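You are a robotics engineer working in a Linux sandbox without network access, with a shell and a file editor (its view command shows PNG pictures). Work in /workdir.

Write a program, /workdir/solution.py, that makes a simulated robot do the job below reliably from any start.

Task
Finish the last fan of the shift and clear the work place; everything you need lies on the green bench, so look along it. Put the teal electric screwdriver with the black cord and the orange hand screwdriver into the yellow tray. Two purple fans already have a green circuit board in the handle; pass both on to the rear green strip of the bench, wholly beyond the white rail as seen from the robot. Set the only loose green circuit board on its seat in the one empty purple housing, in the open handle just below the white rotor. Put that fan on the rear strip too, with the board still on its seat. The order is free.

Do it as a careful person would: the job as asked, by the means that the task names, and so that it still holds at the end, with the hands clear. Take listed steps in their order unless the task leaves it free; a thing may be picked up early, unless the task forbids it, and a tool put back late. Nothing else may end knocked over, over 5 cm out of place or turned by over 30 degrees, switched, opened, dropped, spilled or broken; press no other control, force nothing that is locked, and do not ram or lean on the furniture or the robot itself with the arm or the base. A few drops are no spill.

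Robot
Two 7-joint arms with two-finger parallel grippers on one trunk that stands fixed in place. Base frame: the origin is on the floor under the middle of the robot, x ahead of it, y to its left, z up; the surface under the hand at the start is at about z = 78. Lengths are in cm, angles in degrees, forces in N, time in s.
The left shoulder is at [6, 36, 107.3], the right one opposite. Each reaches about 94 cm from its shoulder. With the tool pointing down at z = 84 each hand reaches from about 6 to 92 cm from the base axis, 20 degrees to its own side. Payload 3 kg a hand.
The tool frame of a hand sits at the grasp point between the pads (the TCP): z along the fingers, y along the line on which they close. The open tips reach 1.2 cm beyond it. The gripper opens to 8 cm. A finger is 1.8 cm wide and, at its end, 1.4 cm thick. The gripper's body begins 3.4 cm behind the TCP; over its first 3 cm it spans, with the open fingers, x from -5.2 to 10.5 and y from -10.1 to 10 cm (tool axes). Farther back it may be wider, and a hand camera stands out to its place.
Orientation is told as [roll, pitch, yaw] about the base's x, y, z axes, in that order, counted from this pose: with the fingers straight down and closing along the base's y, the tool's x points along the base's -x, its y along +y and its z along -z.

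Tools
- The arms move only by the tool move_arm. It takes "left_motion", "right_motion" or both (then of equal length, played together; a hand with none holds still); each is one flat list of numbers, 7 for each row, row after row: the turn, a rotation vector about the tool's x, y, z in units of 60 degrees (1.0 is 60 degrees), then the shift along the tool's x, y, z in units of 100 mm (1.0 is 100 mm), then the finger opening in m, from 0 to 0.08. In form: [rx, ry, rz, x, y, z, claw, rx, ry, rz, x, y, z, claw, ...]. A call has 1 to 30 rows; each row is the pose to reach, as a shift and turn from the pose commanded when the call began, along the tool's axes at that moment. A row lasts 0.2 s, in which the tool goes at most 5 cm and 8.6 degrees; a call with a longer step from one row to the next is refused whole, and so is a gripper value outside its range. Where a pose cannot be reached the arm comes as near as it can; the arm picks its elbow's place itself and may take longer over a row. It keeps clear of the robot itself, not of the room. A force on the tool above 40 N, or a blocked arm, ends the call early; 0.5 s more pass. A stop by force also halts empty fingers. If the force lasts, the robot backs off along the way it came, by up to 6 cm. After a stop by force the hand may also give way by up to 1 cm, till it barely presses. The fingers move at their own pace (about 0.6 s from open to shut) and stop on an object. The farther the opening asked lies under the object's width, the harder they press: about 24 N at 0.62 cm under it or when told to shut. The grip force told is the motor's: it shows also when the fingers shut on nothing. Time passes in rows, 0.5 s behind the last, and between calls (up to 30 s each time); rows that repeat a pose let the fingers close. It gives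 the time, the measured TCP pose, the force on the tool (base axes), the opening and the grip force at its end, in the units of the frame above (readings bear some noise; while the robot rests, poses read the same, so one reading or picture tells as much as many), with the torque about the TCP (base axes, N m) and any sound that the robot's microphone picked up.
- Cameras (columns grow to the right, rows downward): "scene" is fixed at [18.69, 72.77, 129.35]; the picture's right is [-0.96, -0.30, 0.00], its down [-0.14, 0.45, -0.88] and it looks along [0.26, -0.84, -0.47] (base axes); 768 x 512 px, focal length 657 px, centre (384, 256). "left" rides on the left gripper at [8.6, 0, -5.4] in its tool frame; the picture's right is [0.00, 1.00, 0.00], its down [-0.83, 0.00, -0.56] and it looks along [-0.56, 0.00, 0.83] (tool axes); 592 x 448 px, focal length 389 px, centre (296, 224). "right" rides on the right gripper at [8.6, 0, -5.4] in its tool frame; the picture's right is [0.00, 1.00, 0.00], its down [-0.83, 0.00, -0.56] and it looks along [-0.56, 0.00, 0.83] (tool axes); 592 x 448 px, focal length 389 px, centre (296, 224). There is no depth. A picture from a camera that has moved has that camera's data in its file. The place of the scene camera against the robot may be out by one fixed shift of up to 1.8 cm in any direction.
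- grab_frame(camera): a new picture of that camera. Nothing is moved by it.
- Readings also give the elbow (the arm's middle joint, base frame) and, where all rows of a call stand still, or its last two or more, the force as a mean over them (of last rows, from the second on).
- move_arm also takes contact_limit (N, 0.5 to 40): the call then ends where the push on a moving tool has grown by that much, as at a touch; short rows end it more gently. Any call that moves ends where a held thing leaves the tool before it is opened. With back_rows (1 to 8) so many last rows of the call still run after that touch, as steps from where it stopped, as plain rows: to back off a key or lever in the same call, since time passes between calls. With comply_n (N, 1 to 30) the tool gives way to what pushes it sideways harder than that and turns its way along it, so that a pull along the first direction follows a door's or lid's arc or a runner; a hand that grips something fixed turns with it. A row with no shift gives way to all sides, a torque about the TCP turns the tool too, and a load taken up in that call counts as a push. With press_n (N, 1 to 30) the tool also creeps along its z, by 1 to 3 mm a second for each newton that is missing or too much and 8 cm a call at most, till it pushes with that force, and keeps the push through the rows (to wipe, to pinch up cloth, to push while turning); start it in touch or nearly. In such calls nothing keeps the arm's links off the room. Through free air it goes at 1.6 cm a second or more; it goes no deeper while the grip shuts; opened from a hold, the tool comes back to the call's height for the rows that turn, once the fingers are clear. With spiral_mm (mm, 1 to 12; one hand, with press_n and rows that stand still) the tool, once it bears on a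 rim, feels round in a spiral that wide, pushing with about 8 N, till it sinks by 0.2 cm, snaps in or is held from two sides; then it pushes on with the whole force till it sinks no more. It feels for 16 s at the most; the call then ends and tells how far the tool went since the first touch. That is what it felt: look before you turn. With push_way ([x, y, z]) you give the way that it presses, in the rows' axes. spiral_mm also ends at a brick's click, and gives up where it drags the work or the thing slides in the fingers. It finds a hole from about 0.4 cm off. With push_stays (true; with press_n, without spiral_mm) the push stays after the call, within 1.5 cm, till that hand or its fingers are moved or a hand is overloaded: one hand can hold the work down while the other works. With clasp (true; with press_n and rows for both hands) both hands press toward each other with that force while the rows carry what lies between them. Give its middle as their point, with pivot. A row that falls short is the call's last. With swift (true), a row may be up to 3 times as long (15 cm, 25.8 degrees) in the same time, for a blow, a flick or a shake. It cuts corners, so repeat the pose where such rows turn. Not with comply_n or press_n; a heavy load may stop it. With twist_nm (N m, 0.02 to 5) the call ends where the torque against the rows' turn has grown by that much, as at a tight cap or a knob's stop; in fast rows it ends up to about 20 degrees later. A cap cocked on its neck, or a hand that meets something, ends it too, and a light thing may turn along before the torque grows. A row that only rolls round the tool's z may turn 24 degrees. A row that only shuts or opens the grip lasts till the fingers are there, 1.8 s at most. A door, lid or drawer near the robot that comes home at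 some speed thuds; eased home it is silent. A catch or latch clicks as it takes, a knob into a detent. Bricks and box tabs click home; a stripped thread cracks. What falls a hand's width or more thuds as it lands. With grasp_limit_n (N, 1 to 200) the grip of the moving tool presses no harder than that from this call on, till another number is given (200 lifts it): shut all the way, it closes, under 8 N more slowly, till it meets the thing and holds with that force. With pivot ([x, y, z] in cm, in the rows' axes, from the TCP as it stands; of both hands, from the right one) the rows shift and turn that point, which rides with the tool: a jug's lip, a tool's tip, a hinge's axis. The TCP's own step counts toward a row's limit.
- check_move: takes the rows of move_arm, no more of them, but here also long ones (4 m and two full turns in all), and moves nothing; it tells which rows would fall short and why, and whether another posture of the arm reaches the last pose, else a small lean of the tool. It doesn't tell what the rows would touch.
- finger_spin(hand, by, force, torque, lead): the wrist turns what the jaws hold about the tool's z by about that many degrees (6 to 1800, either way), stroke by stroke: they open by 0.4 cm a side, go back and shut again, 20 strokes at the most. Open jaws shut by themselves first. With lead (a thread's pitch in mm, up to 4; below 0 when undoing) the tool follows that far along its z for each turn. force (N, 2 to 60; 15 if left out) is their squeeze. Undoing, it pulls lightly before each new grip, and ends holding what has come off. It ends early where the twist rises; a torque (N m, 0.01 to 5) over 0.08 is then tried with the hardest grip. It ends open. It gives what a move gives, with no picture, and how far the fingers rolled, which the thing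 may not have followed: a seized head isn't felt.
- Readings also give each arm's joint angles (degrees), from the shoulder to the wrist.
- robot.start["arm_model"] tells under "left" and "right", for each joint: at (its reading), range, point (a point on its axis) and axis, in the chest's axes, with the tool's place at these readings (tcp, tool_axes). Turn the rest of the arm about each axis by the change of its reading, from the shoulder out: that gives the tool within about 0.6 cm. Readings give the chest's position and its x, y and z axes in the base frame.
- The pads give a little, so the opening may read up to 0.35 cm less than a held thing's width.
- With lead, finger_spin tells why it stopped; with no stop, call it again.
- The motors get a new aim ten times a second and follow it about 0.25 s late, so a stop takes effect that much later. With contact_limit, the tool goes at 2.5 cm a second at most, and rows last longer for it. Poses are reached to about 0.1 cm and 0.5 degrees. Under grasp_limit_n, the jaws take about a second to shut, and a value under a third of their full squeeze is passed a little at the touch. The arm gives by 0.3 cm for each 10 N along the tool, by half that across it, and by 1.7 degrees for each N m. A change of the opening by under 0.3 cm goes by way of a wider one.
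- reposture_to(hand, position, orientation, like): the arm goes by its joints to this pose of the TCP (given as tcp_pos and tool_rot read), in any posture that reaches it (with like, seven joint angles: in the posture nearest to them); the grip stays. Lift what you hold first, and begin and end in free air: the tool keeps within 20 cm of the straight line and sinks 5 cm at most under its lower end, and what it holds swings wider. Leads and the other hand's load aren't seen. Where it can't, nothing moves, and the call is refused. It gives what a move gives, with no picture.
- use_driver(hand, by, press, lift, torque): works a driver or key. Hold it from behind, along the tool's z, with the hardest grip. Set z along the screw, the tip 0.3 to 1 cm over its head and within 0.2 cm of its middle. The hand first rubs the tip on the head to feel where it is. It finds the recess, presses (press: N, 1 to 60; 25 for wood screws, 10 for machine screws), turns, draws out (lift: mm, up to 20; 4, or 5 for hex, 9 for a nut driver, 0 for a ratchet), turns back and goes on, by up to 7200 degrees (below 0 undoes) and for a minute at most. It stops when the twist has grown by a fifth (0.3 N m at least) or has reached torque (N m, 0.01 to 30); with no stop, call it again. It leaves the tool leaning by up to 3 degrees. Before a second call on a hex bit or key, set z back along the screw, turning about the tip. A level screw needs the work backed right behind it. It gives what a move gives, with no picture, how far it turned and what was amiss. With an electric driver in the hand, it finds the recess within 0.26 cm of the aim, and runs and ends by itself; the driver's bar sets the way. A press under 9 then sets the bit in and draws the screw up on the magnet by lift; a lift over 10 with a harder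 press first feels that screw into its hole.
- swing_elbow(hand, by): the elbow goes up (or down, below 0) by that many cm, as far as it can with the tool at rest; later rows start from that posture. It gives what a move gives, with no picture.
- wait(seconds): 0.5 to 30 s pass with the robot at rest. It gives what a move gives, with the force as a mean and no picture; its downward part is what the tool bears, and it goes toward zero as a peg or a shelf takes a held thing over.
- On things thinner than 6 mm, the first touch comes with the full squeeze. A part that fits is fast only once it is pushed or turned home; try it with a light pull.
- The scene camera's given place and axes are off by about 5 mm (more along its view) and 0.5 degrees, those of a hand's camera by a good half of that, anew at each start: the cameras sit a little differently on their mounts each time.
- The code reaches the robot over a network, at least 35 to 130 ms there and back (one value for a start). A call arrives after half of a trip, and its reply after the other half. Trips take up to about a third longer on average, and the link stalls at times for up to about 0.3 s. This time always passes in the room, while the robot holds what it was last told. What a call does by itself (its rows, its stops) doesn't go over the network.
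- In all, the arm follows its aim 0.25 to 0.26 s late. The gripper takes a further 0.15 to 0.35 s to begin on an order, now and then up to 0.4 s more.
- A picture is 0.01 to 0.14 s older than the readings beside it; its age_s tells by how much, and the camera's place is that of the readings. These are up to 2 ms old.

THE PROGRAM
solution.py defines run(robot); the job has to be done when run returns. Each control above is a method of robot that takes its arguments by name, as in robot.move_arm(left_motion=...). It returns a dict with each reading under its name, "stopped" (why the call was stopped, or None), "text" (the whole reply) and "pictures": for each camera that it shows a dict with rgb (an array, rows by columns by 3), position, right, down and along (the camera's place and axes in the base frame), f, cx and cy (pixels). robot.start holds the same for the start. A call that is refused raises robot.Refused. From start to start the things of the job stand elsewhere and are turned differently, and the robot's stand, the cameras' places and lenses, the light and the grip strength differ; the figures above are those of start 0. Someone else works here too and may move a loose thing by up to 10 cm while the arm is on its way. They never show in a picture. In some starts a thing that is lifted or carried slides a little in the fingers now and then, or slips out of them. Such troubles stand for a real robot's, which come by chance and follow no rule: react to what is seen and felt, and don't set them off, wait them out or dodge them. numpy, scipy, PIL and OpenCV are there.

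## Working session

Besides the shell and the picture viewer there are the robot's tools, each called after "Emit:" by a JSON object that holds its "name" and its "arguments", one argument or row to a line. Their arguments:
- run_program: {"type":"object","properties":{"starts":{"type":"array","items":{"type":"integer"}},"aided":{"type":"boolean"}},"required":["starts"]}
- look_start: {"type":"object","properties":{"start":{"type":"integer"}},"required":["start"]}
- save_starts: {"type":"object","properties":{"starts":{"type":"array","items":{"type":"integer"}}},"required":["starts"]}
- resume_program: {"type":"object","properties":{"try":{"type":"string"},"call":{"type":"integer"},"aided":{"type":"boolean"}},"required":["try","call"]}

Start 0 reads:
clock: 0.0
left_tcp_pos: [54.92, 19.31, 106.72]
left_tool_rot: [0.0, 0.0, 0.0]
left_wrist_force: [-0.8, 0.0, -0.3]
left_ft_torque: [0.0, 0.01, 0.0]
left_gripper_width: 8.0
left_grip_force: 0.1
left_joint angles: [13.3, -4.9, 5.4, 125.0, 0.5, 60.0, 18.4]
left_elbow: [11.01, 33.96, 139.82]
right_tcp_pos: [53.38, -19.47, 104.6]
right_tool_rot: [0.0, 0.0, 0.0]
right_wrist_force: [0.4, 0.1, -1.0]
right_ft_torque: [0.0, 0.0, 0.0]
right_gripper_width: 7.99
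right_grip_force: 0.1
right_joint angles: [13.7, -6.2, 5.5, 129.6, 0.7, 56.5, 18.7]
right_elbow: [10.57, -33.97, 139.8]
chest position: [-0.0, 0.01, 107.31]
chest axes: [[1.0, -0.0002, 0.0], [0.0002, 1.0, 0.0], [0.0, 0.0, 1.0]]
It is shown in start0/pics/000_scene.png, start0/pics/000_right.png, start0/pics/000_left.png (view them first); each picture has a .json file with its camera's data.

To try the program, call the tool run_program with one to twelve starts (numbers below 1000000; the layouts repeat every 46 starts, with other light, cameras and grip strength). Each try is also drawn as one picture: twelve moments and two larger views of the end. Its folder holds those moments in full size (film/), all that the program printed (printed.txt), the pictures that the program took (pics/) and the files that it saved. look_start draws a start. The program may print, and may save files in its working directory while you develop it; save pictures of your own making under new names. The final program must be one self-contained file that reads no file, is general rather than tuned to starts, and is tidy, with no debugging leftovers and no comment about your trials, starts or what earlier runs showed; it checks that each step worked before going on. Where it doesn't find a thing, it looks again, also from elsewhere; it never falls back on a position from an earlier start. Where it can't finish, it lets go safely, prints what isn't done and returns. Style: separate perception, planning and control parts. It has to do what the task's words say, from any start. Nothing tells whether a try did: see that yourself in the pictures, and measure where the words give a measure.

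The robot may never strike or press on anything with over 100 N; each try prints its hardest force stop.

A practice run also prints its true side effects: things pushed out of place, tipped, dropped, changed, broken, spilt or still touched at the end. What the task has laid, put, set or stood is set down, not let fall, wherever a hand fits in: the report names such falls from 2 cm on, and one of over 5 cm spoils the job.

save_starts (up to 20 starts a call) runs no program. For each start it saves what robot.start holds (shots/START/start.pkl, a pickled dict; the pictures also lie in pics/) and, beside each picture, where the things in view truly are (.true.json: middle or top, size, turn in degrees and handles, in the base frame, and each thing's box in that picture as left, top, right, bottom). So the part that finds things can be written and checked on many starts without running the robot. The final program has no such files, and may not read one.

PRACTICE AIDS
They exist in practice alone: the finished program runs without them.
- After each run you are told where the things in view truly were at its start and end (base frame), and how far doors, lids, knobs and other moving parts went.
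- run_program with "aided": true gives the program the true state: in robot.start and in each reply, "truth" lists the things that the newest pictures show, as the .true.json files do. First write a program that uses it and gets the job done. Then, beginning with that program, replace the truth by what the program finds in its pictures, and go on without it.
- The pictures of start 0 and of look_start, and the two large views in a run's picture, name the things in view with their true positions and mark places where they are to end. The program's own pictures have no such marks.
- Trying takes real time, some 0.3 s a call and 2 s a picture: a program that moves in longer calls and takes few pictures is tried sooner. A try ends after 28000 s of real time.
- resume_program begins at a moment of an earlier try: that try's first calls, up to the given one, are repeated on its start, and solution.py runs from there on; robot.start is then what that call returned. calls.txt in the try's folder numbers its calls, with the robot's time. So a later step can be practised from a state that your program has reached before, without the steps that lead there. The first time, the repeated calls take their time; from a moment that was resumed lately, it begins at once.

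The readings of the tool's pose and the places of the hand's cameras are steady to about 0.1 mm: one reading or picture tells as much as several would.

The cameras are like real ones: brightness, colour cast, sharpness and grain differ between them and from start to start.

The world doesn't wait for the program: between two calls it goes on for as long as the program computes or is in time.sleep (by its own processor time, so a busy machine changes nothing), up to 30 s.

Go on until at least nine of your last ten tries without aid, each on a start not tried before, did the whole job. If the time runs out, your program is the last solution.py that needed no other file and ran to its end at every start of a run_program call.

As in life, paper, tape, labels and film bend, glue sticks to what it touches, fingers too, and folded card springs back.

```bash
cd /workdir; ls -laR . | head -50; cat start0/pics/*.json; nproc; free -g; python3 -c "import cv2, numpy, scipy; print(cv2.__version__, numpy.__version__, scipy.__version__)"; pip list 2>/dev/null
```

```text
.:
total 16
drwxr-xr-x  4 agent agent 4096 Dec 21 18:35 .
drwxr-xr-x 22 root  root  4096 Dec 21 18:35 ..
drwxr-xr-x  2 agent agent 4096 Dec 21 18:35 pics
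drwxr-xr-x  3 agent agent 4096 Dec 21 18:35 start0

./pics:
total 8
drwxr-xr-x 2 agent agent 4096 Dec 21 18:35 .
drwxr-xr-x 4 agent agent 4096 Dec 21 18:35 ..

./start0:
total 12
drwxr-xr-x 3 agent agent 4096 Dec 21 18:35 .
drwxr-xr-x 4 agent agent 4096 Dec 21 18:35 ..
drwxr-xr-x 2 agent agent 4096 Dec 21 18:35 pics

./start0/pics:
total 1180
drwxr-xr-x 2 agent agent   4096 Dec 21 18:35 .
drwxr-xr-x 3 agent agent   4096 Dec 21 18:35 ..
-rw-r--r-- 1 agent agent    195 Jan  1  1970 000_left.json
-rw-r--r-- 1 agent agent 332469 Jan  1  1970 000_left.png
-rw-r--r-- 1 agent agent    195 Jan  1  1970 000_right.json
-rw-r--r-- 1 agent agent 298022 Jan  1  1970 000_right.png
-rw-r--r-- 1 agent agent    196 Jan  1  1970 000_scene.json
-rw-r--r-- 1 agent agent 551022 Jan  1  1970 000_scene.png
{"position": [46.32, 19.34, 112.19], "right": [-0.0005, 1.0, -0.0005], "down": [0.8274, 0.0008, 0.5616], "along": [0.5616, -0.0001, -0.8274], "f": 389.3, "cx": 296.0, "cy": 224.0, "age_s": 0.027}{"position": [44.8, -19.57, 109.99], "right": [-0.0006, 1.0, -0.0006], "down": [0.8273, 0.0009, 0.5617], "along": [0.5617, -0.0001, -0.8273], "f": 389.3, "cx": 296.0, "cy": 224.0, "age_s": 0.029}{"position": [18.69, 72.77, 129.35], "right": [-0.9551, -0.2964, 0.0], "down": [-0.1402, 0.4516, -0.8811], "along": [0.2612, -0.8415, -0.4729], "f": 656.9, "cx": 384.0, "cy": 256.0, "age_s": 0.11}2
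               total        used        free      shared  buff/cache   available
Mem:               3           0           3           0           0           3
Swap:              0           0           0
4.12.0 2.3.5 1.16.1
```

View /workdir/start0/pics/000_scene.png

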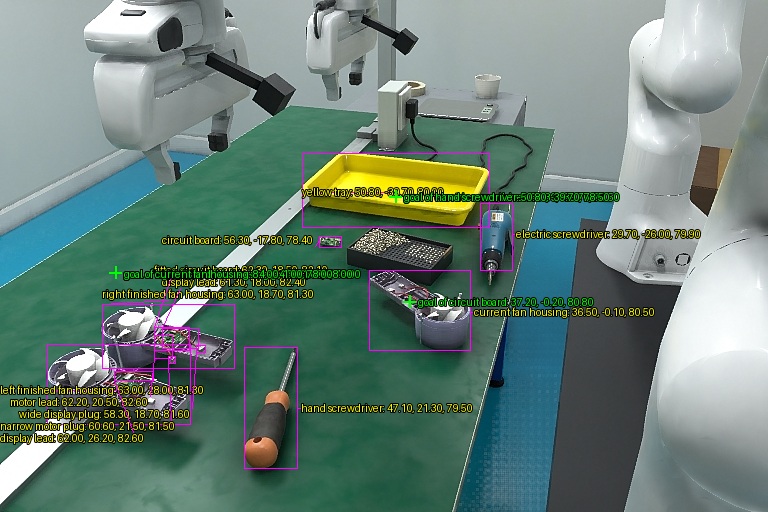

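View /workdir/start0/pics/000_right.png

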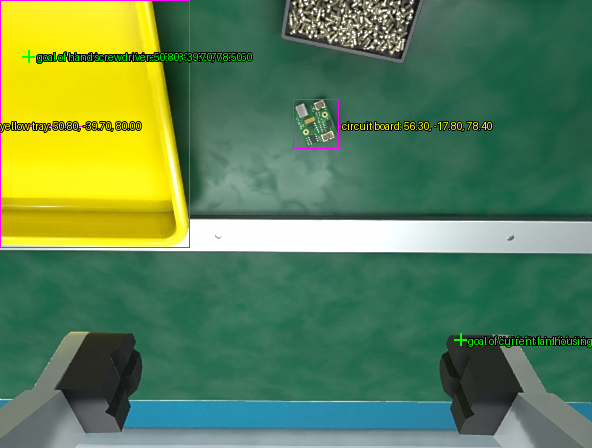

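View /workdir/start0/pics/000_left.png

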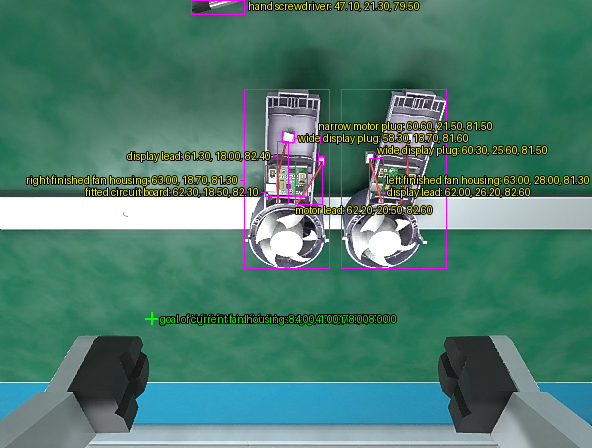

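Emit:
{"name": "save_starts", "arguments": {
  "starts": [0,1,2,3,4,5,6,7,8,9,10,11,12,13,14,15,16,17,18,19]
}}

```text
shots/0: start.pkl, pics/000_scene.true.json, pics/000_right.true.json, pics/000_left.true.json
shots/1: start.pkl, pics/000_scene.true.json, pics/000_right.true.json, pics/000_left.true.json
shots/2: start.pkl, pics/000_scene.true.json, pics/000_right.true.json, pics/000_left.true.json
shots/3: start.pkl, pics/000_scene.true.json, pics/000_right.true.json, pics/000_left.true.json
shots/4: start.pkl, pics/000_scene.true.json, pics/000_right.true.json, pics/000_left.true.json
shots/5: start.pkl, pics/000_scene.true.json, pics/000_right.true.json, pics/000_left.true.json
shots/6: start.pkl, pics/000_scene.true.json, pics/000_right.true.json, pics/000_left.true.json
shots/7: start.pkl, pics/000_scene.true.json, pics/000_right.true.json, pics/000_left.true.json
shots/8: start.pkl, pics/000_scene.true.json, pics/000_right.true.json, pics/000_left.true.json
shots/9: start.pkl, pics/000_scene.true.json, pics/000_right.true.json, pics/000_left.true.json
shots/10: start.pkl, pics/000_scene.true.json, pics/000_right.true.json, pics/000_left.true.json
shots/11: start.pkl, pics/000_scene.true.json, pics/000_right.true.json, pics/000_left.true.json
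shots/12: start.pkl, pics/000_scene.true.json, pics/000_right.true.json, pics/000_left.true.json
shots/13: start.pkl, pics/000_scene.true.json, pics/000_right.true.json, pics/000_left.true.json
shots/14: start.pkl, pics/000_scene.true.json, pics/000_right.true.json, pics/000_left.true.json
shots/15: start.pkl, pics/000_scene.true.json, pics/000_right.true.json, pics/000_left.true.json
shots/16: start.pkl, pics/000_scene.true.json, pics/000_right.true.json, pics/000_left.true.json
shots/17: start.pkl, pics/000_scene.true.json, pics/000_right.true.json, pics/000_left.true.json
shots/18: start.pkl, pics/000_scene.true.json, pics/000_right.true.json, pics/000_left.true.json
shots/19: start.pkl, pics/000_scene.true.json, pics/000_right.true.json, pics/000_left.true.json
```

```bash
cd /workdir; ls -la shots/0 shots/0/pics; for f in shots/0/pics/*.true.json; do echo $f; cat $f; echo; done; python3 -c "
import pickle
s=pickle.load(open('shots/0/start.pkl','rb'))
for k,v in s.items():
    if k=='pictures':
        for c,p in v.items(): print(c,{a:(b if a!='rgb' else b.shape) for a,b in p.items()})
    else: print(k,v)
"; python3 --version; python3 -c "import torch" ; python3 -c "import sklearn"; python3 -c "import matplotlib"; which gcc g++ cc
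```

```text
shots/0:
total 2724
drwxr-xr-x  3 agent agent    4096 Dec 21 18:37 .
drwxr-xr-x 22 agent agent    4096 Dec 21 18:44 ..
drwxr-xr-x  2 agent agent    4096 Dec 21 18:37 pics
-rw-r--r--  1 agent agent 2775581 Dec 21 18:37 start.pkl

shots/0/pics:
total 1204
drwxr-xr-x 2 agent agent   4096 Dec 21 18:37 .
drwxr-xr-x 3 agent agent   4096 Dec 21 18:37 ..
-rw-r--r-- 1 agent agent    195 Jan  1  1970 000_left.json
-rw-r--r-- 1 agent agent 331294 Jan  1  1970 000_left.png
-rw-r--r-- 1 agent agent   2577 Jan  1  1970 000_left.true.json
-rw-r--r-- 1 agent agent    195 Jan  1  1970 000_right.json
-rw-r--r-- 1 agent agent 311793 Jan  1  1970 000_right.png
-rw-r--r-- 1 agent agent   2345 Jan  1  1970 000_right.true.json
-rw-r--r-- 1 agent agent    196 Jan  1  1970 000_scene.json
-rw-r--r-- 1 agent agent 552554 Jan  1  1970 000_scene.png
-rw-r--r-- 1 agent agent   2668 Jan  1  1970 000_scene.true.json
shots/0/pics/000_left.true.json
{"time_s": 0.0, "things": [{"name": "electric screwdriver", "centre": [29.7, -26.0, 79.9], "size": [5.2, 3.8, 22.6], "yaw": 7.0, "tilt": 90, "foot_top_z": [78.0, 81.8]}, {"name": "yellow tray", "centre": [50.8, -39.7, 80.0], "size": [22.0, 32.0, 4.0], "yaw": -91.0, "tilt": 0, "foot_top_z": [78.0, 82.0]}, {"name": "hand screwdriver", "centre": [47.1, 21.3, 79.5], "size": [20.4, 3.4, 3.1], "yaw": -76.0, "tilt": 0, "foot_top_z": [78.0, 81.1], "handles": [[45.7, 26.8, 79.5]], "box": [191, 0, 244, 14]}, {"name": "right finished fan housing", "centre": [63.0, 18.7, 81.3], "size": [7.8, 16.7, 5.0], "yaw": -93.0, "tilt": 0, "foot_top_z": [78.8, 83.8], "box": [244, 89, 329, 268]}, {"name": "rear bench strip", "top": [84.0, 1.0, 78.0], "size": [170.0, 26.0], "yaw": -90.0}, {"name": "left finished fan housing", "centre": [63.0, 28.0, 81.3], "size": [7.8, 16.7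, 5.0], "yaw": -96.0, "tilt": 0, "foot_top_z": [78.8, 83.8], "box": [341, 89, 446, 268]}, {"name": "circuit board", "centre": [56.3, -17.8, 78.4], "size": [3.5, 2.8, 0.9], "yaw": -155.0, "tilt": 12, "foot_top_z": [77.6, 79.3]}, {"name": "current fan board seat", "top": [37.2, -0.2, 80.8], "size": [3.8, 2.9], "yaw": 56.0}, {"name": "current fan housing", "centre": [36.5, -0.1, 80.5], "size": [7.8, 16.7, 5.0], "yaw": 56.0, "tilt": 0, "foot_top_z": [78.0, 83.0]}, {"name": "display lead", "centre": [61.3, 18.0, 82.4], "corners": [[64.1, 17.8, 82.5], [58.6, 18.7, 81.6], [58.6, 18.7, 81.6], [64.1, 17.8, 82.5]], "top_z": 82.9, "box": [277, 141, 288, 203]}, {"name": "motor lead", "centre": [62.2, 20.5, 82.6], "corners": [[64.2, 19.4, 82.5], [60.5, 21.5, 82.0], [60.5, 21.5, 82.0], [64.2, 19.4, 82.5]], "top_z": 83.0, "box": [295, 161, 322, 204]}, {"name": "wide display plug", "centre": [58.3, 18.7, 81.6], "size": [0.5, 0.8, 0.7], "yaw": 57.0, "tilt": 90, "foot_top_z": [81.3, 81.8], "box": [282, 131, 294, 142]}, {"name": "fitted circuit board", "centre": [62.3, 18.5, 82.1], "size": [3.5, 2.8, 0.9], "yaw": -93.0, "tilt": 0, "foot_top_z": [81.6, 82.5], "box": [265, 165, 307, 196]}, {"name": "narrow motor plug", "centre": [60.6, 21.5, 81.5], "size": [0.5, 0.6, 0.7], "yaw": -93.0, "tilt": 5, "foot_top_z": [81.1, 81.8], "box": [318, 156, 324, 165]}, {"name": "display lead", "centre": [62.0, 26.2, 82.6], "corners": [[64.1, 27.0, 82.5], [64.1, 27.0, 82.5], [60.2, 25.6, 82.0], [60.2, 25.6, 82.0]], "top_z": 83.0, "box": [369, 158, 383, 203]}, {"name": "wide display plug", "centre": [60.3, 25.6, 81.5], "size": [0.5, 0.8, 0.7], "yaw": -96.0, "tilt": 3, "foot_top_z": [81.1, 81.8], "box": [365, 151, 373, 163]}]}
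shots/0/pics/000_right.true.json
{"time_s": 0.0, "things": [{"name": "electric screwdriver", "centre": [29.7, -26.0, 79.9], "size": [5.2, 3.8, 22.6], "yaw": 7.0, "tilt": 90, "foot_top_z": [78.0, 81.8]}, {"name": "yellow tray", "centre": [50.8, -39.7, 80.0], "size": [22.0, 32.0, 4.0], "yaw": -91.0, "tilt": 0, "foot_top_z": [78.0, 82.0], "box": [0, 0, 189, 247]}, {"name": "hand screwdriver", "centre": [47.1, 21.3, 79.5], "size": [20.4, 3.4, 3.1], "yaw": -76.0, "tilt": 0, "foot_top_z": [78.0, 81.1], "handles": [[45.7, 26.8, 79.5]]}, {"name": "right finished fan housing", "centre": [63.0, 18.7, 81.3], "size": [7.8, 16.7, 5.0], "yaw": -93.0, "tilt": 0, "foot_top_z": [78.8, 83.8]}, {"name": "rear bench strip", "top": [84.0, 1.0, 78.0], "size": [170.0, 26.0], "yaw": -90.0}, {"name": "left finished fan housing", "centre": [63.0, 28.0, 81.3], "size": [7.8, 16.7, 5.0], "yaw": -96.0, "tilt": 0, "foot_top_z": [78.8, 83.8]}, {"name": "circuit board", "centre": [56.3, -17.8, 78.4], "size": [3.5, 2.8, 0.9], "yaw": -155.0, "tilt": 12, "foot_top_z": [77.6, 79.3], "box": [293, 99, 338, 148]}, {"name": "current fan board seat", "top": [37.2, -0.2, 80.8], "size": [3.8, 2.9], "yaw": 56.0}, {"name": "current fan housing", "centre": [36.5, -0.1, 80.5], "size": [7.8, 16.7, 5.0], "yaw": 56.0, "tilt": 0, "foot_top_z": [78.0, 83.0]}, {"name": "display lead", "centre": [61.3, 18.0, 82.4], "corners": [[64.1, 17.8, 82.5], [58.6, 18.7, 81.6], [58.6, 18.7, 81.6], [64.1, 17.8, 82.5]], "top_z": 82.9}, {"name": "motor lead", "centre": [62.2, 20.5, 82.6], "corners": [[64.2, 19.4, 82.5], [60.5, 21.5, 82.0], [60.5, 21.5, 82.0], [64.2, 19.4, 82.5]], "top_z": 83.0}, {"name": "wide display plug", "centre": [58.3, 18.7, 81.6], "size": [0.5, 0.8, 0.7], "yaw": 57.0, "tilt": 90, "foot_top_z": [81.3, 81.8]}, {"name":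 "fitted circuit board", "centre": [62.3, 18.5, 82.1], "size": [3.5, 2.8, 0.9], "yaw": -93.0, "tilt": 0, "foot_top_z": [81.6, 82.5]}, {"name": "narrow motor plug", "centre": [60.6, 21.5, 81.5], "size": [0.5, 0.6, 0.7], "yaw": -93.0, "tilt": 5, "foot_top_z": [81.1, 81.8]}, {"name": "display lead", "centre": [62.0, 26.2, 82.6], "corners": [[64.1, 27.0, 82.5], [64.1, 27.0, 82.5], [60.2, 25.6, 82.0], [60.2, 25.6, 82.0]], "top_z": 83.0}, {"name": "wide display plug", "centre": [60.3, 25.6, 81.5], "size": [0.5, 0.8, 0.7], "yaw": -96.0, "tilt": 3, "foot_top_z": [81.1, 81.8]}]}
shots/0/pics/000_scene.true.json
{"time_s": 0.0, "things": [{"name": "electric screwdriver", "centre": [29.7, -26.0, 79.9], "size": [5.2, 3.8, 22.6], "yaw": 7.0, "tilt": 90, "foot_top_z": [78.0, 81.8], "box": [480, 203, 512, 270]}, {"name": "yellow tray", "centre": [50.8, -39.7, 80.0], "size": [22.0, 32.0, 4.0], "yaw": -91.0, "tilt": 0, "foot_top_z": [78.0, 82.0], "box": [302, 153, 489, 227]}, {"name": "hand screwdriver", "centre": [47.1, 21.3, 79.5], "size": [20.4, 3.4, 3.1], "yaw": -76.0, "tilt": 0, "foot_top_z": [78.0, 81.1], "handles": [[45.7, 26.8, 79.5]], "box": [244, 347, 297, 468]}, {"name": "right finished fan housing", "centre": [63.0, 18.7, 81.3], "size": [7.8, 16.7, 5.0], "yaw": -93.0, "tilt": 0, "foot_top_z": [78.8, 83.8], "box": [102, 304, 234, 368]}, {"name": "rear bench strip", "top": [84.0, 1.0, 78.0], "size": [170.0, 26.0], "yaw": -90.0}, {"name": "left finished fan housing", "centre": [63.0, 28.0, 81.3], "size": [7.8, 16.7, 5.0], "yaw": -96.0, "tilt": 0, "foot_top_z": [78.8, 83.8], "box": [47, 344, 190, 424]}, {"name": "circuit board", "centre": [56.3, -17.8, 78.4], "size": [3.5, 2.8, 0.9], "yaw": -155.0, "tilt": 12, "foot_top_z": [77.6, 79.3], "box": [319, 236, 341, 247]}, {"name": "current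 fan board seat", "top": [37.2, -0.2, 80.8], "size": [3.8, 2.9], "yaw": 56.0}, {"name": "current fan housing", "centre": [36.5, -0.1, 80.5], "size": [7.8, 16.7, 5.0], "yaw": 56.0, "tilt": 0, "foot_top_z": [78.0, 83.0], "box": [369, 270, 470, 350]}, {"name": "display lead", "centre": [61.3, 18.0, 82.4], "corners": [[64.1, 17.8, 82.5], [58.6, 18.7, 81.6], [58.6, 18.7, 81.6], [64.1, 17.8, 82.5]], "top_z": 82.9, "box": [162, 328, 198, 348]}, {"name": "motor lead", "centre": [62.2, 20.5, 82.6], "corners": [[64.2, 19.4, 82.5], [60.5, 21.5, 82.0], [60.5, 21.5, 82.0], [64.2, 19.4, 82.5]], "top_z": 83.0, "box": [154, 335, 172, 358]}, {"name": "wide display plug", "centre": [58.3, 18.7, 81.6], "size": [0.5, 0.8, 0.7], "yaw": 57.0, "tilt": 90, "foot_top_z": [81.3, 81.8], "box": [196, 345, 205, 352]}, {"name": "fitted circuit board", "centre": [62.3, 18.5, 82.1], "size": [3.5, 2.8, 0.9], "yaw": -93.0, "tilt": 0, "foot_top_z": [81.6, 82.5], "box": [154, 327, 189, 350]}, {"name": "narrow motor plug", "centre": [60.6, 21.5, 81.5], "size": [0.5, 0.6, 0.7], "yaw": -93.0, "tilt": 5, "foot_top_z": [81.1, 81.8], "box": [168, 356, 175, 363]}, {"name": "display lead", "centre": [62.0, 26.2, 82.6], "corners": [[64.1, 27.0, 82.5], [64.1, 27.0, 82.5], [60.2, 25.6, 82.0], [60.2, 25.6, 82.0]], "top_z": 83.0, "box": [114, 371, 153, 380]}, {"name": "wide display plug", "centre": [60.3, 25.6, 81.5], "size": [0.5, 0.8, 0.7], "yaw": -96.0, "tilt": 3, "foot_top_z": [81.1, 81.8]}]}
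stopped None
text clock: 0.0
left_tcp_pos: [54.92, 19.31, 106.72]
left_tool_rot: [0.0, 0.0, 0.0]
left_wrist_force: [-0.8, 0.0, -0.3]
left_ft_torque: [0.0, 0.01, 0.0]
left_gripper_width: 8.0
left_grip_force: 0.1
left_joint angles: [13.3, -4.9, 5.4, 125.0, 0.5, 60.0, 18.4]
left_elbow: [11.01, 33.96, 139.82]
right_tcp_pos: [53.38, -19.47, 104.6]
right_tool_rot: [0.0, 0.0, 0.0]
right_wrist_force: [0.4, 0.1, -1.0]
right_ft_torque: [0.0, 0.0, 0.0]
right_gripper_width: 7.99
right_grip_force: 0.1
right_joint angles: [13.7, -6.2, 5.5, 129.6, 0.7, 56.5, 18.7]
right_elbow: [10.57, -33.97, 139.8]
chest position: [-0.0, 0.01, 107.31]
chest axes: [[1.0, -0.0002, 0.0], [0.0002, 1.0, 0.0], [0.0, 0.0, 1.0]]
clock 0.0
left_tcp_pos [54.92, 19.31, 106.72]
left_tool_rot [0.0, 0.0, 0.0]
left_wrist_force [-0.8, 0.0, -0.3]
left_ft_torque [0.0, 0.01, 0.0]
left_gripper_width 8.0
left_grip_force 0.1
left_joint angles [13.3, -4.9, 5.4, 125.0, 0.5, 60.0, 18.4]
left_elbow [11.01, 33.96, 139.82]
right_tcp_pos [53.38, -19.47, 104.6]
right_tool_rot [0.0, 0.0, 0.0]
right_wrist_force [0.4, 0.1, -1.0]
right_ft_torque [0.0, 0.0, 0.0]
right_gripper_width 7.99
right_grip_force 0.1
right_joint angles [13.7, -6.2, 5.5, 129.6, 0.7, 56.5, 18.7]
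right_elbow [10.57, -33.97, 139.8]
chest position [-0.0, 0.01, 107.31]
chest axes [[1.0, -0.0002, 0.0], [0.0002, 1.0, 0.0], [0.0, 0.0, 1.0]]
scene {'position': array([ 18.69,  72.77, 129.35]), 'right': array([-0.9551, -0.2964,  0.    ]), 'down': array([-0.1402,  0.4516, -0.8811]), 'along': array([ 0.2612, -0.8415, -0.4729]), 'f': 656.9, 'cx': 384.0, 'cy': 256.0, 'age_s': 0.11, 'rgb': (512, 768, 3)}
right {'position': array([ 44.8 , -19.57, 109.99]), 'right': array([-6.e-04,  1.e+00, -6.e-04]), 'down': array([0.8273, 0.0009, 0.5617]), 'along': array([ 5.617e-01, -1.000e-04, -8.273e-01]), 'f': 389.3, 'cx': 296.0, 'cy': 224.0, 'age_s': 0.029, 'rgb': (448, 592, 3)}
left {'position': array([ 46.32,  19.34, 112.19]), 'right': array([-5.e-04,  1.e+00, -5.e-04]), 'down': array([8.274e-01, 8.000e-04, 5.616e-01]), 'along': array([ 5.616e-01, -1.000e-04, -8.274e-01]), 'f': 389.3, 'cx': 296.0, 'cy': 224.0, 'age_s': 0.027, 'rgb': (448, 592, 3)}
arm_model {'left': {'at': [13.29, -4.94, 5.43, 124.95, 0.54, 59.97, 18.41], 'range': [[-164.0, 164.0], [-99.0, 99.0], [-164.0, 164.0], [6.0, 174.0], [-164.0, 164.0], [-33.0, 179.0], [-209.0, 119.0]], 'point': [[6.0, 36.0, 0.0], [6.0, 36.0, 0.0], [3.35, 36.63, 31.48], [11.14, 33.98, 32.19], [46.57, 22.1, 20.11], [46.57, 22.1, 20.11], [54.92, 19.31, 9.41]], 'axis': [[0.0, 0.0, -1.0], [0.2298, 0.9732, 0.0], [0.0838, -0.0198, -0.9963], [0.3206, 0.9472, 0.0081], [-0.8213, 0.2737, 0.5005], [0.3161, 0.9487, -0.0001], [0.0, 0.0001, 1.0]], 'slides': [False, False, False, False, False, False, False], 'tcp': [54.92, 19.31, -0.59], 'tool_axes': [[-1.0, 0.0002, 0.0], [0.0002, 1.0, -0.0001], [0.0, -0.0001, -1.0]]}, 'right': {'at': [13.66, -6.2, 5.49, 129.65, 0.71, 56.52, 18.74], 'range': [[-164.0, 164.0], [-99.0, 99.0], [-164.0, 164.0], [6.0, 174.0], [-164.0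, 164.0], [-33.0, 179.0], [-209.0, 119.0]], 'point': [[6.0, -36.0, 0.0], [6.0, -36.0, 0.0], [2.69, -36.81, 31.42], [10.43, -34.11, 32.3], [45.04, -22.27, 18.0], [45.04, -22.27, 18.0], [53.38, -19.45, 7.3]], 'axis': [[0.0, 0.0, 1.0], [-0.2361, 0.9717, 0.0], [-0.1049, -0.0255, 0.9942], [-0.3274, 0.9448, -0.0103], [0.79, 0.2677, -0.5516], [-0.321, 0.9471, 0.0], [0.0, 0.0, -1.0]], 'slides': [False, False, False, False, False, False, False], 'tcp': [53.38, -19.45, -2.7], 'tool_axes': [[-1.0, 0.0003, 0.0], [0.0002, 1.0, 0.0], [0.0, 0.0, -1.0]]}}
Python 3.13.15Traceback (most recent call last):
  File "<string>", line 1, in <module>
    import torch
ModuleNotFoundError: No module named 'torch'
Traceback (most recent call last):
  File "<string>", line 1, in <module>
    import sklearn
ModuleNotFoundError: No module named 'sklearn'
Traceback (most recent call last):
  File "<string>", line 1, in <module>
    import matplotlib
ModuleNotFoundError: No module named 'matplotlib'
which: no gcc in (/usr/local/sbin:/usr/local/bin:/usr/sbin:/usr/bin:/sbin:/bin)
which: no g++ in (/usr/local/sbin:/usr/local/bin:/usr/sbin:/usr/bin:/sbin:/bin)
which: no cc in (/usr/local/sbin:/usr/local/bin:/usr/sbin:/usr/bin:/sbin:/bin)
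```

```bash
cd /workdir; cat > summ.py <<'E'
import pickle, json, glob, sys
import numpy as np, cv2
ids=sorted(int(p.split('/')[1]) for p in glob.glob('shots/*/start.pkl'))
for i in ids:
    s=pickle.load(open(f'shots/{i}/start.pkl','rb'))
    t=json.load(open(f'shots/{i}/pics/000_scene.true.json'))['things']
    print('---',i,'L',s['left_tcp_pos'],s['left_tool_rot'],'R',s['right_tcp_pos'],s['right_tool_rot'],'chest',s['chest position'],'scene',s['pictures']['scene']['position'],s['pictures']['scene']['f'],s['pictures']['left']['f'],s['pictures']['right']['f'])
    for o in t:
        if 'lead' in o['name'] or 'plug' in o['name'] or 'fitted' in o['name']: continue
        print('   ',o['name'],o.get('centre',o.get('top')),o['size'],o.get('yaw'),o.get('tilt'),o.get('foot_top_z'),o.get('handles',''))
E
python3 summ.py
```

```text
--- 0 L [54.92, 19.31, 106.72] [0.0, 0.0, 0.0] R [53.38, -19.47, 104.6] [0.0, 0.0, 0.0] chest [-0.0, 0.01, 107.31] scene [ 18.69  72.77 129.35] 656.9 389.3 389.3
    electric screwdriver [29.7, -26.0, 79.9] [5.2, 3.8, 22.6] 7.0 90 [78.0, 81.8] 
    yellow tray [50.8, -39.7, 80.0] [22.0, 32.0, 4.0] -91.0 0 [78.0, 82.0] 
    hand screwdriver [47.1, 21.3, 79.5] [20.4, 3.4, 3.1] -76.0 0 [78.0, 81.1] [[45.7, 26.8, 79.5]]
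    right finished fan housing [63.0, 18.7, 81.3] [7.8, 16.7, 5.0] -93.0 0 [78.8, 83.8] 
    rear bench strip [84.0, 1.0, 78.0] [170.0, 26.0] -90.0 None None 
    left finished fan housing [63.0, 28.0, 81.3] [7.8, 16.7, 5.0] -96.0 0 [78.8, 83.8] 
    circuit board [56.3, -17.8, 78.4] [3.5, 2.8, 0.9] -155.0 12 [77.6, 79.3] 
    current fan board seat [37.2, -0.2, 80.8] [3.8, 2.9] 56.0 None None 
    current fan housing [36.5, -0.1, 80.5] [7.8, 16.7, 5.0] 56.0 0 [78.0, 83.0] 
--- 1 L [48.52, 18.09, 104.87] [0.0, 0.0, 0.0] R [49.79, -17.46, 104.6] [0.0, 0.0, 0.0] chest [-0.01, -0.01, 107.3] scene [ 22.03  76.53 130.2 ] 622.7 389.3 389.3
    electric screwdriver [29.7, -26.0, 79.9] [5.2, 3.8, 22.6] 7.0 90 [78.0, 81.8] 
    yellow tray [50.8, -39.7, 80.0] [22.0, 32.0, 4.0] -91.0 0 [78.0, 82.0] 
    hand screwdriver [28.2, 21.5, 79.5] [20.4, 3.4, 3.1] -91.0 0 [78.0, 81.1] [[28.3, 27.1, 79.5]]
    right finished fan housing [63.0, 18.7, 81.3] [7.8, 16.7, 5.0] -93.0 0 [78.8, 83.8] 
    rear bench strip [84.0, 1.0, 78.0] [170.0, 26.0] -90.0 None None 
    left finished fan housing [63.0, 28.0, 81.3] [7.8, 16.7, 5.0] -96.0 0 [78.8, 83.8] 
    circuit board [43.3, 8.2, 78.4] [3.5, 2.8, 0.9] -77.0 12 [77.6, 79.3] 
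    current fan board seat [42.7, -0.5, 80.8] [3.8, 2.9] 83.0 None None 
    current fan housing [42.0, -0.8, 80.5] [7.8, 16.7, 5.0] 83.0 0 [78.0, 83.0] 
    screw tray [43.2, -14.9, 79.5] [8.8, 14.5, 3.0] -100.0 0 [78.0, 81.0] 
--- 2 L [49.74, 18.94, 104.97] [0.0, 0.0, 0.0] R [52.82, -25.73, 103.41] [0.0, 0.0, 0.0] chest [0.01, -0.0, 107.31] scene [163.68  35.35 147.52] 703.4 389.3 389.3
    electric screwdriver [34.8, -25.9, 79.9] [5.2, 3.8, 22.6] 7.0 90 [78.0, 81.8] 
    yellow tray [54.6, -41.8, 80.0] [22.0, 32.0, 4.0] -10.0 0 [78.0, 82.0] 
    hand screwdriver [55.1, 30.9, 79.5] [20.4, 3.4, 3.1] 89.0 0 [78.0, 81.1] [[55.0, 25.3, 79.5]]
    right finished fan housing [68.0, 18.7, 81.3] [7.8, 16.7, 5.0] -93.0 0 [78.8, 83.8] 
    rear bench strip [89.0, 1.0, 78.0] [170.0, 26.0] -90.0 None None 
    left finished fan housing [68.0, 28.0, 81.3] [7.8, 16.7, 5.0] -96.0 0 [78.8, 83.8] 
    circuit board [60.7, -1.1, 78.4] [3.5, 2.8, 0.9] -145.0 12 [77.6, 79.3] 
    current fan board seat [47.3, 3.2, 80.8] [3.8, 2.9] 132.0 None None 
    current fan housing [47.0, 2.5, 80.5] [7.8, 16.7, 5.0] 132.0 0 [78.0, 83.0] 
    screw [46.5, -17.0, 80.1] [0.4, 0.4, 0.8] -32.0 0 [79.7, 80.4] 
    screw [46.6, -16.4, 80.1] [0.4, 0.4, 0.8] -70.0 0 [79.7, 80.4] 
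    screw [46.7, -15.8, 80.1] [0.4, 0.4, 0.8] -48.0 0 [79.7, 80.4] 
    screw [46.8, -15.2, 80.1] [0.4, 0.4, 0.8] -28.0 0 [79.7, 80.4] 
    screw [47.0, -14.6, 80.1] [0.4, 0.4, 0.8] -29.0 0 [79.7, 80.4] 
    screw [46.3, -14.5, 80.1] [0.4, 0.4, 0.8] -57.0 0 [79.7, 80.4] 
    screw [47.1, -14.0, 80.1] [0.4, 0.4, 0.8] -23.0 0 [79.7, 80.4] 
--- 3 L [52.12, 24.55, 111.3] [0.0, 0.0, 0.0] R [55.17, -26.13, 113.2] [0.0, 0.0, 0.0] chest [0.01, 0.01, 107.29] scene [ 20.41  76.05 118.57] 703.4 389.3 389.3
    electric screwdriver [29.8, -25.9, 79.9] [5.2, 3.8, 22.6] 7.0 90 [78.0, 81.8] 
    yellow tray [51.9, -39.9, 80.0] [22.0, 32.0, 4.0] 171.0 0 [78.0, 82.1] 
    hand screwdriver [42.9, 17.9, 79.5] [20.4, 3.4, 3.1] -84.0 0 [78.0, 81.1] [[42.3, 23.5, 79.5]]
    right finished fan housing [63.0, 18.7, 81.3] [7.8, 16.7, 5.0] -93.0 0 [78.8, 83.8] 
    rear bench strip [84.0, 1.0, 78.0] [170.0, 26.0] -90.0 None None 
    left finished fan housing [63.0, 28.0, 81.3] [7.8, 16.7, 5.0] -96.0 0 [78.8, 83.8] 
    circuit board [53.5, 0.7, 78.4] [3.5, 2.8, 0.9] 171.0 12 [77.6, 79.3] 
    current fan board seat [34.1, 1.1, 80.8] [3.8, 2.9] -91.0 None None 
    current fan housing [34.8, 1.4, 80.5] [7.8, 16.7, 5.0] -91.0 0 [78.0, 83.0] 
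--- 4 L [45.49, 28.12, 109.91] [0.0, 0.0, 0.0] R [65.17, -13.0, 109.57] [0.0, 0.0, 0.0] chest [0.01, -0.0, 107.29] scene [126.55  40.86 126.85] 668.3 389.3 389.3
    electric screwdriver [34.7, -16.0, 79.9] [5.2, 3.8, 22.6] 7.0 90 [78.0, 81.8] 
    yellow tray [55.8, -29.7, 80.0] [22.0, 32.0, 4.0] -91.0 0 [78.0, 82.0] 
    hand screwdriver [43.9, 32.3, 79.5] [20.4, 3.4, 3.1] -175.0 0 [78.0, 81.1] [[49.5, 32.8, 79.5]]
    right finished fan housing [68.0, 28.7, 81.3] [7.8, 16.7, 5.0] -93.0 0 [78.8, 83.8] 
    rear bench strip [89.0, 11.0, 78.0] [170.0, 26.0] -90.0 None None 
    left finished fan housing [68.0, 38.0, 81.3] [7.8, 16.7, 5.0] -96.0 0 [78.8, 83.8] 
    circuit board [61.8, 8.0, 78.4] [3.5, 2.8, 0.9] 147.0 12 [77.6, 79.3] 
    current fan board seat [45.9, 13.9, 80.8] [3.8, 2.9] -68.0 None None 
    current fan housing [46.4, 14.4, 80.5] [7.8, 16.7, 5.0] -68.0 0 [78.0, 83.0] Traceback (most recent call last):
  File "/workdir/summ.py", line 10, in <module>
    print('   ',o['name'],o.get('centre',o.get('top')),o['size'],o.get('yaw'),o.get('tilt'),o.get('foot_top_z'),o.get('handles',''))
                                                       ~^^^^^^^^
KeyError: 'size'
```

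```bash
cd /workdir; mkdir -p v; python3 -c "
import cv2, numpy as np
for k in range(0,20,6):
    ims=[cv2.imread(f'shots/{i}/pics/000_scene.png') for i in range(k,min(k+6,20))]
    while len(ims)<6: ims.append(ims[0]*0)
    cv2.imwrite(f'v/m{k}.png',np.vstack([np.hstack(ims[0:2]),np.hstack(ims[2:4]),np.hstack(ims[4:6])]))
"
```

```text
(no output)
```

View /workdir/v/m0.png

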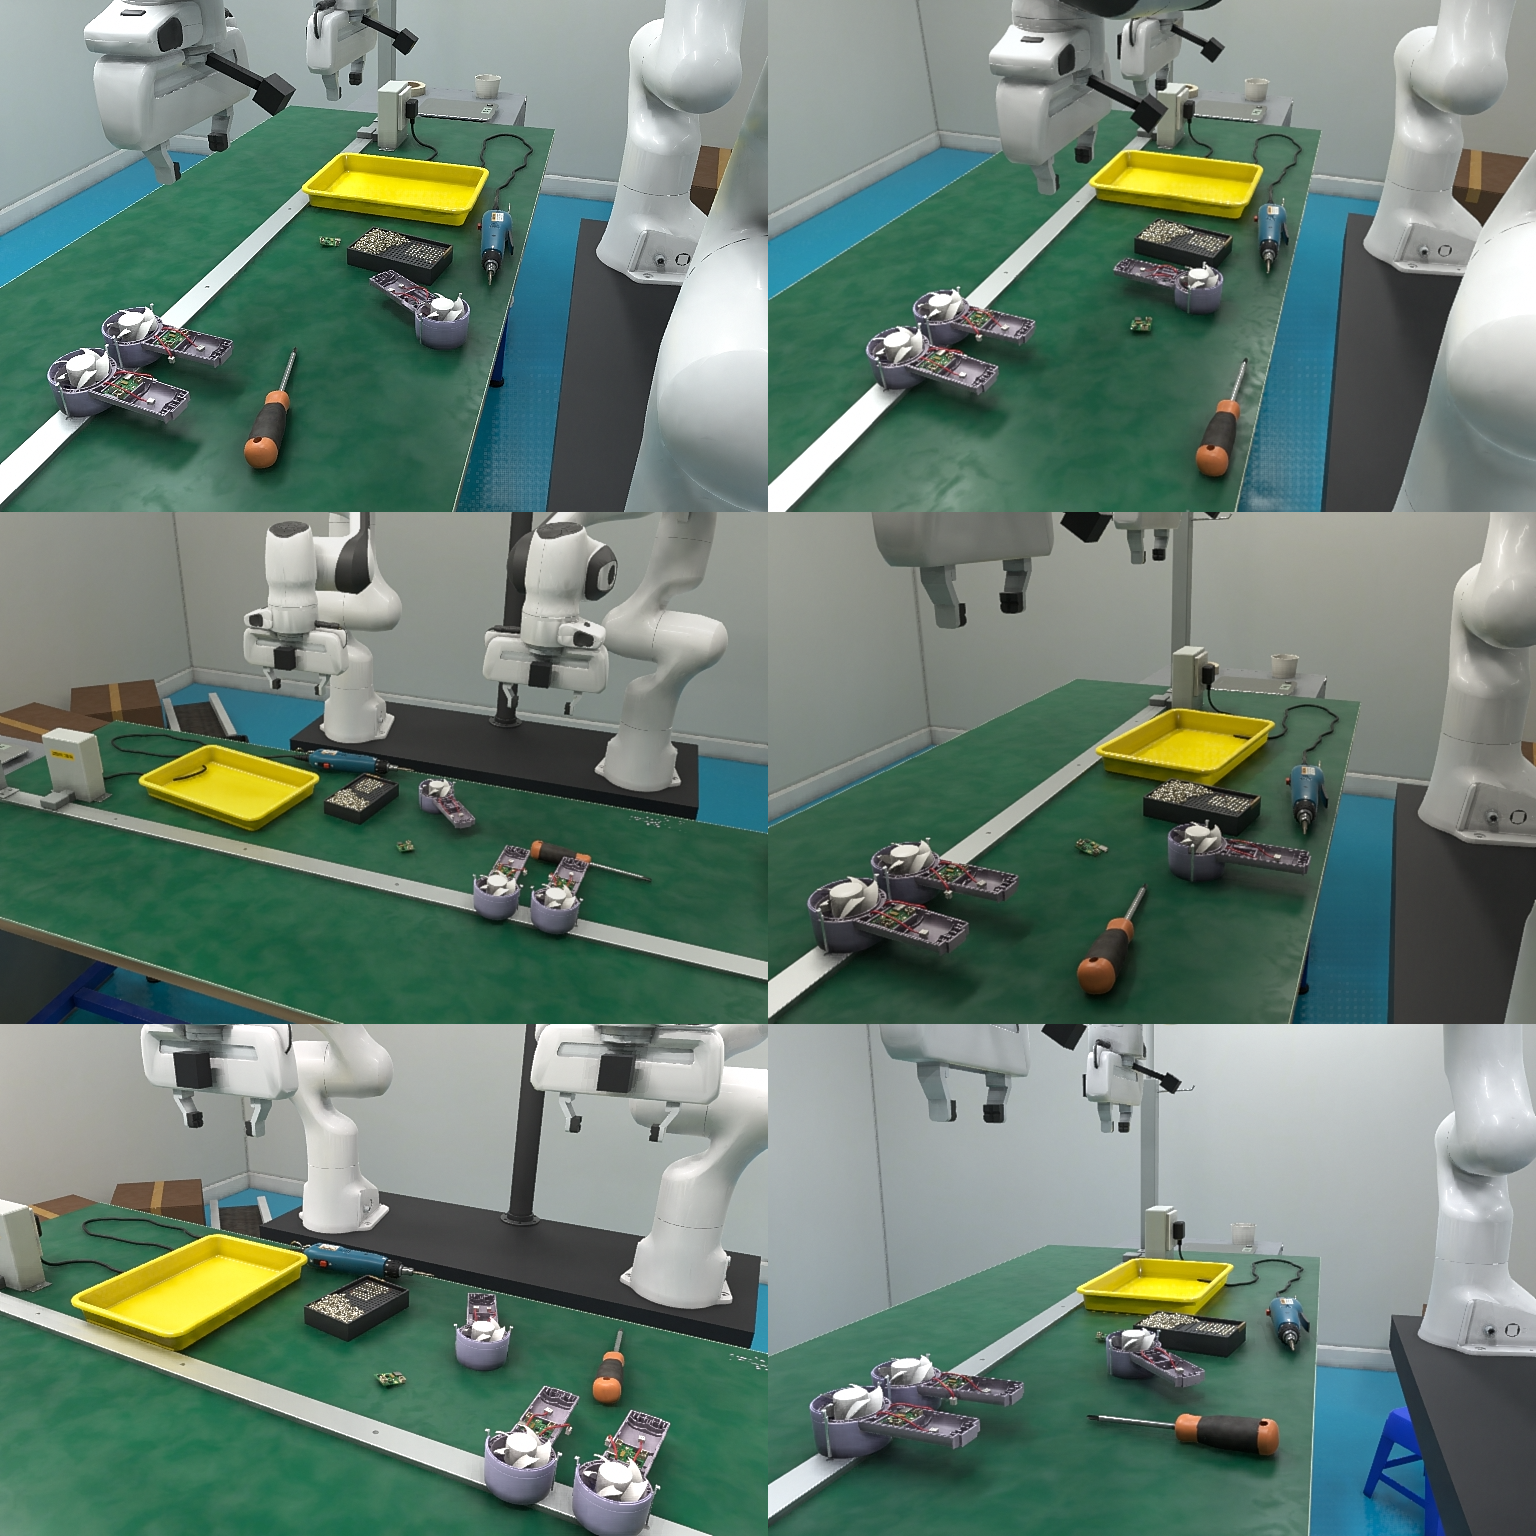

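```bash
cd /workdir; cat > summ.py <<'E'
import pickle, json, glob, sys
import numpy as np, cv2
ids=sorted(int(p.split('/')[1]) for p in glob.glob('shots/*/start.pkl'))
names=set()
for i in ids:
    s=pickle.load(open(f'shots/{i}/start.pkl','rb'))
    T={}
    for c in ['scene','left','right']:
        for o in json.load(open(f'shots/{i}/pics/000_{c}.true.json'))['things']:
            T[o['name']]=o; names.add(o['name'])
    def g(n):
        if n not in T: return '-'
        o=T[n]; c=o.get('centre',o.get('top')); return f"{c[0]:.0f},{c[1]:.0f},{c[2]:.1f}@{o['yaw']:.0f}"
    print(i,'strip',g('rear bench strip'),'E',g('electric screwdriver'),'T',g('yellow tray'),'H',g('hand screwdriver'),'RF',g('right finished fan housing'),'B',g('circuit board'),'F',g('current fan housing'),'S',g('screw tray'),'cam',np.round(s['pictures']['scene']['position']),s['chest position'][2])
print(names)
E
python3 summ.py
```

```text
0 strip 84,1,78.0@-90 E 30,-26,79.9@7 T 51,-40,80.0@-91 H 47,21,79.5@-76 RF 63,19,81.3@-93 B 56,-18,78.4@-155 F 36,-0,80.5@56 S - cam [ 19.  73. 129.] 107.31
1 strip 84,1,78.0@-90 E 30,-26,79.9@7 T 51,-40,80.0@-91 H 28,22,79.5@-91 RF 63,19,81.3@-93 B 43,8,78.4@-77 F 42,-1,80.5@83 S 43,-15,79.5@-100 cam [ 22.  77. 130.] 107.3
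2 strip 89,1,78.0@-90 E 35,-26,79.9@7 T 55,-42,80.0@-10 H 55,31,79.5@89 RF 68,19,81.3@-93 B 61,-1,78.4@-145 F 47,2,80.5@132 S - cam [164.  35. 148.] 107.31
3 strip 84,1,78.0@-90 E 30,-26,79.9@7 T 52,-40,80.0@171 H 43,18,79.5@-84 RF 63,19,81.3@-93 B 54,1,78.4@171 F 35,1,80.5@-91 S - cam [ 20.  76. 119.] 107.29
4 strip 89,11,78.0@-90 E 35,-16,79.9@7 T 56,-30,80.0@-91 H 44,32,79.5@-175 RF 68,29,81.3@-93 B 62,8,78.4@147 F 46,14,80.5@-68 S - cam [127.  41. 127.] 107.29
5 strip 89,6,78.0@-90 E 35,-21,79.9@7 T 59,-37,80.1@176 H 43,22,79.5@-8 RF 68,24,81.3@-93 B 60,-8,78.4@-173 F 50,7,80.5@-135 S - cam [ 30.  84. 109.] 107.3
6 strip 84,1,78.0@-90 E 30,-26,79.9@7 T 51,-40,80.0@-91 H 47,36,79.5@-88 RF 63,19,81.3@-93 B 47,10,78.4@-77 F 38,10,80.5@-170 S - cam [ 67.  91. 116.] 107.3
7 strip 89,6,78.0@-90 E 35,-21,79.9@7 T 56,-35,80.0@-91 H 52,35,79.5@96 RF 68,24,81.3@-93 B 62,-13,78.4@79 F 48,11,80.5@-124 S - cam [ 37. -94. 110.] 107.28
8 strip 89,11,78.0@-90 E 35,-16,79.9@7 T 56,-30,80.0@-91 H 45,32,79.5@3 RF 68,29,81.3@-93 B 62,14,78.4@77 F 39,12,80.5@-35 S - cam [ 86. -77. 130.] 107.3
9 strip 89,11,78.0@-90 E 35,-16,79.9@7 T 55,-34,80.0@173 H 41,28,79.5@0 RF 68,29,81.3@-93 B 60,4,78.4@172 F 40,13,80.5@-110 S - cam [125.  43. 127.] 107.31
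10 strip 79,6,78.0@-90 E 25,-21,79.9@7 T 46,-38,80.0@178 H 38,30,79.5@-74 RF 58,24,81.3@-93 B 53,11,78.4@-113 F 26,7,80.5@1 S - cam [  9. -93. 123.] 107.31
11 strip 79,16,78.0@-90 E 25,-11,79.9@7 T 45,-23,80.0@179 H 35,35,79.5@28 RF 58,34,81.3@-93 B 42,22,78.4@-97 F 33,15,80.5@-89 S 38,0,79.5@-100 cam [147. -40. 146.] 107.31
12 strip 79,6,78.0@-90 E 25,-21,79.9@7 T 46,-37,80.0@-93 H 30,23,79.5@128 RF 58,24,81.3@-93 B 52,-12,78.4@-173 F 30,8,80.5@-88 S - cam [103. -66. 129.] 107.3
13 strip 79,6,78.0@-90 E 25,-21,79.9@7 T 46,-35,80.0@-91 H 30,18,79.5@-160 RF 58,24,81.3@-93 B 49,-8,78.4@91 F 30,4,80.5@-107 S - cam [ 28. -89. 128.] 107.27
14 strip 84,1,78.0@-90 E 30,-26,79.9@7 T 51,-40,80.0@-91 H 36,16,79.5@67 RF 63,19,81.3@-93 B 52,-1,78.4@68 F 38,0,80.5@-89 S - cam [ 14. 112. 121.] 107.31
15 strip 79,6,78.0@-90 E 25,-21,79.9@7 T 46,-35,80.0@-91 H 44,22,79.5@-102 RF 58,24,81.3@-93 B 50,-13,78.4@-1 F 39,4,80.5@-99 S - cam [106. -61. 126.] 107.31
16 strip 79,6,78.0@-90 E 25,-21,79.9@7 T 46,-35,80.0@-91 H 39,24,79.5@88 RF 58,24,81.3@-93 B 48,14,78.4@-22 F 35,2,80.5@94 S - cam [ 58.  83. 119.] 107.29
17 strip 89,1,78.0@-90 E 35,-26,79.9@7 T 56,-40,80.0@-91 H 42,14,79.5@-46 RF 68,19,81.3@-93 B 63,10,78.4@133 F 43,0,80.5@-89 S - cam [ 34. -98. 113.] 107.31
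18 strip 89,6,78.0@-90 E 35,-21,79.9@7 T 56,-35,80.0@-91 H 40,25,79.5@-172 RF 68,24,81.3@-93 B 57,1,78.4@96 F 38,9,80.5@-142 S - cam [ 53. -90. 127.] 107.32
19 strip 89,6,78.0@-90 E 35,-21,79.9@7 T 56,-35,80.0@-91 H 56,26,79.5@89 RF 68,24,81.3@-93 B 49,1,78.4@22 F 40,13,80.5@79 S - cam [ 68. -89. 128.] 107.3
{'left finished fan rotor', 'display lead', 'rusty screw', 'current fan rotor', 'right finished fan housing', 'right finished fan rotor', 'yellow tray', 'motor lead', 'rear bench strip', 'hand screwdriver', 'current fan board seat', 'circuit board', 'rotor-side screw', 'electric screwdriver', 'left finished fan housing', 'wide display plug', 'fitted circuit board', 'screw tray', 'screw', 'narrow motor plug', 'current fan housing'}
```

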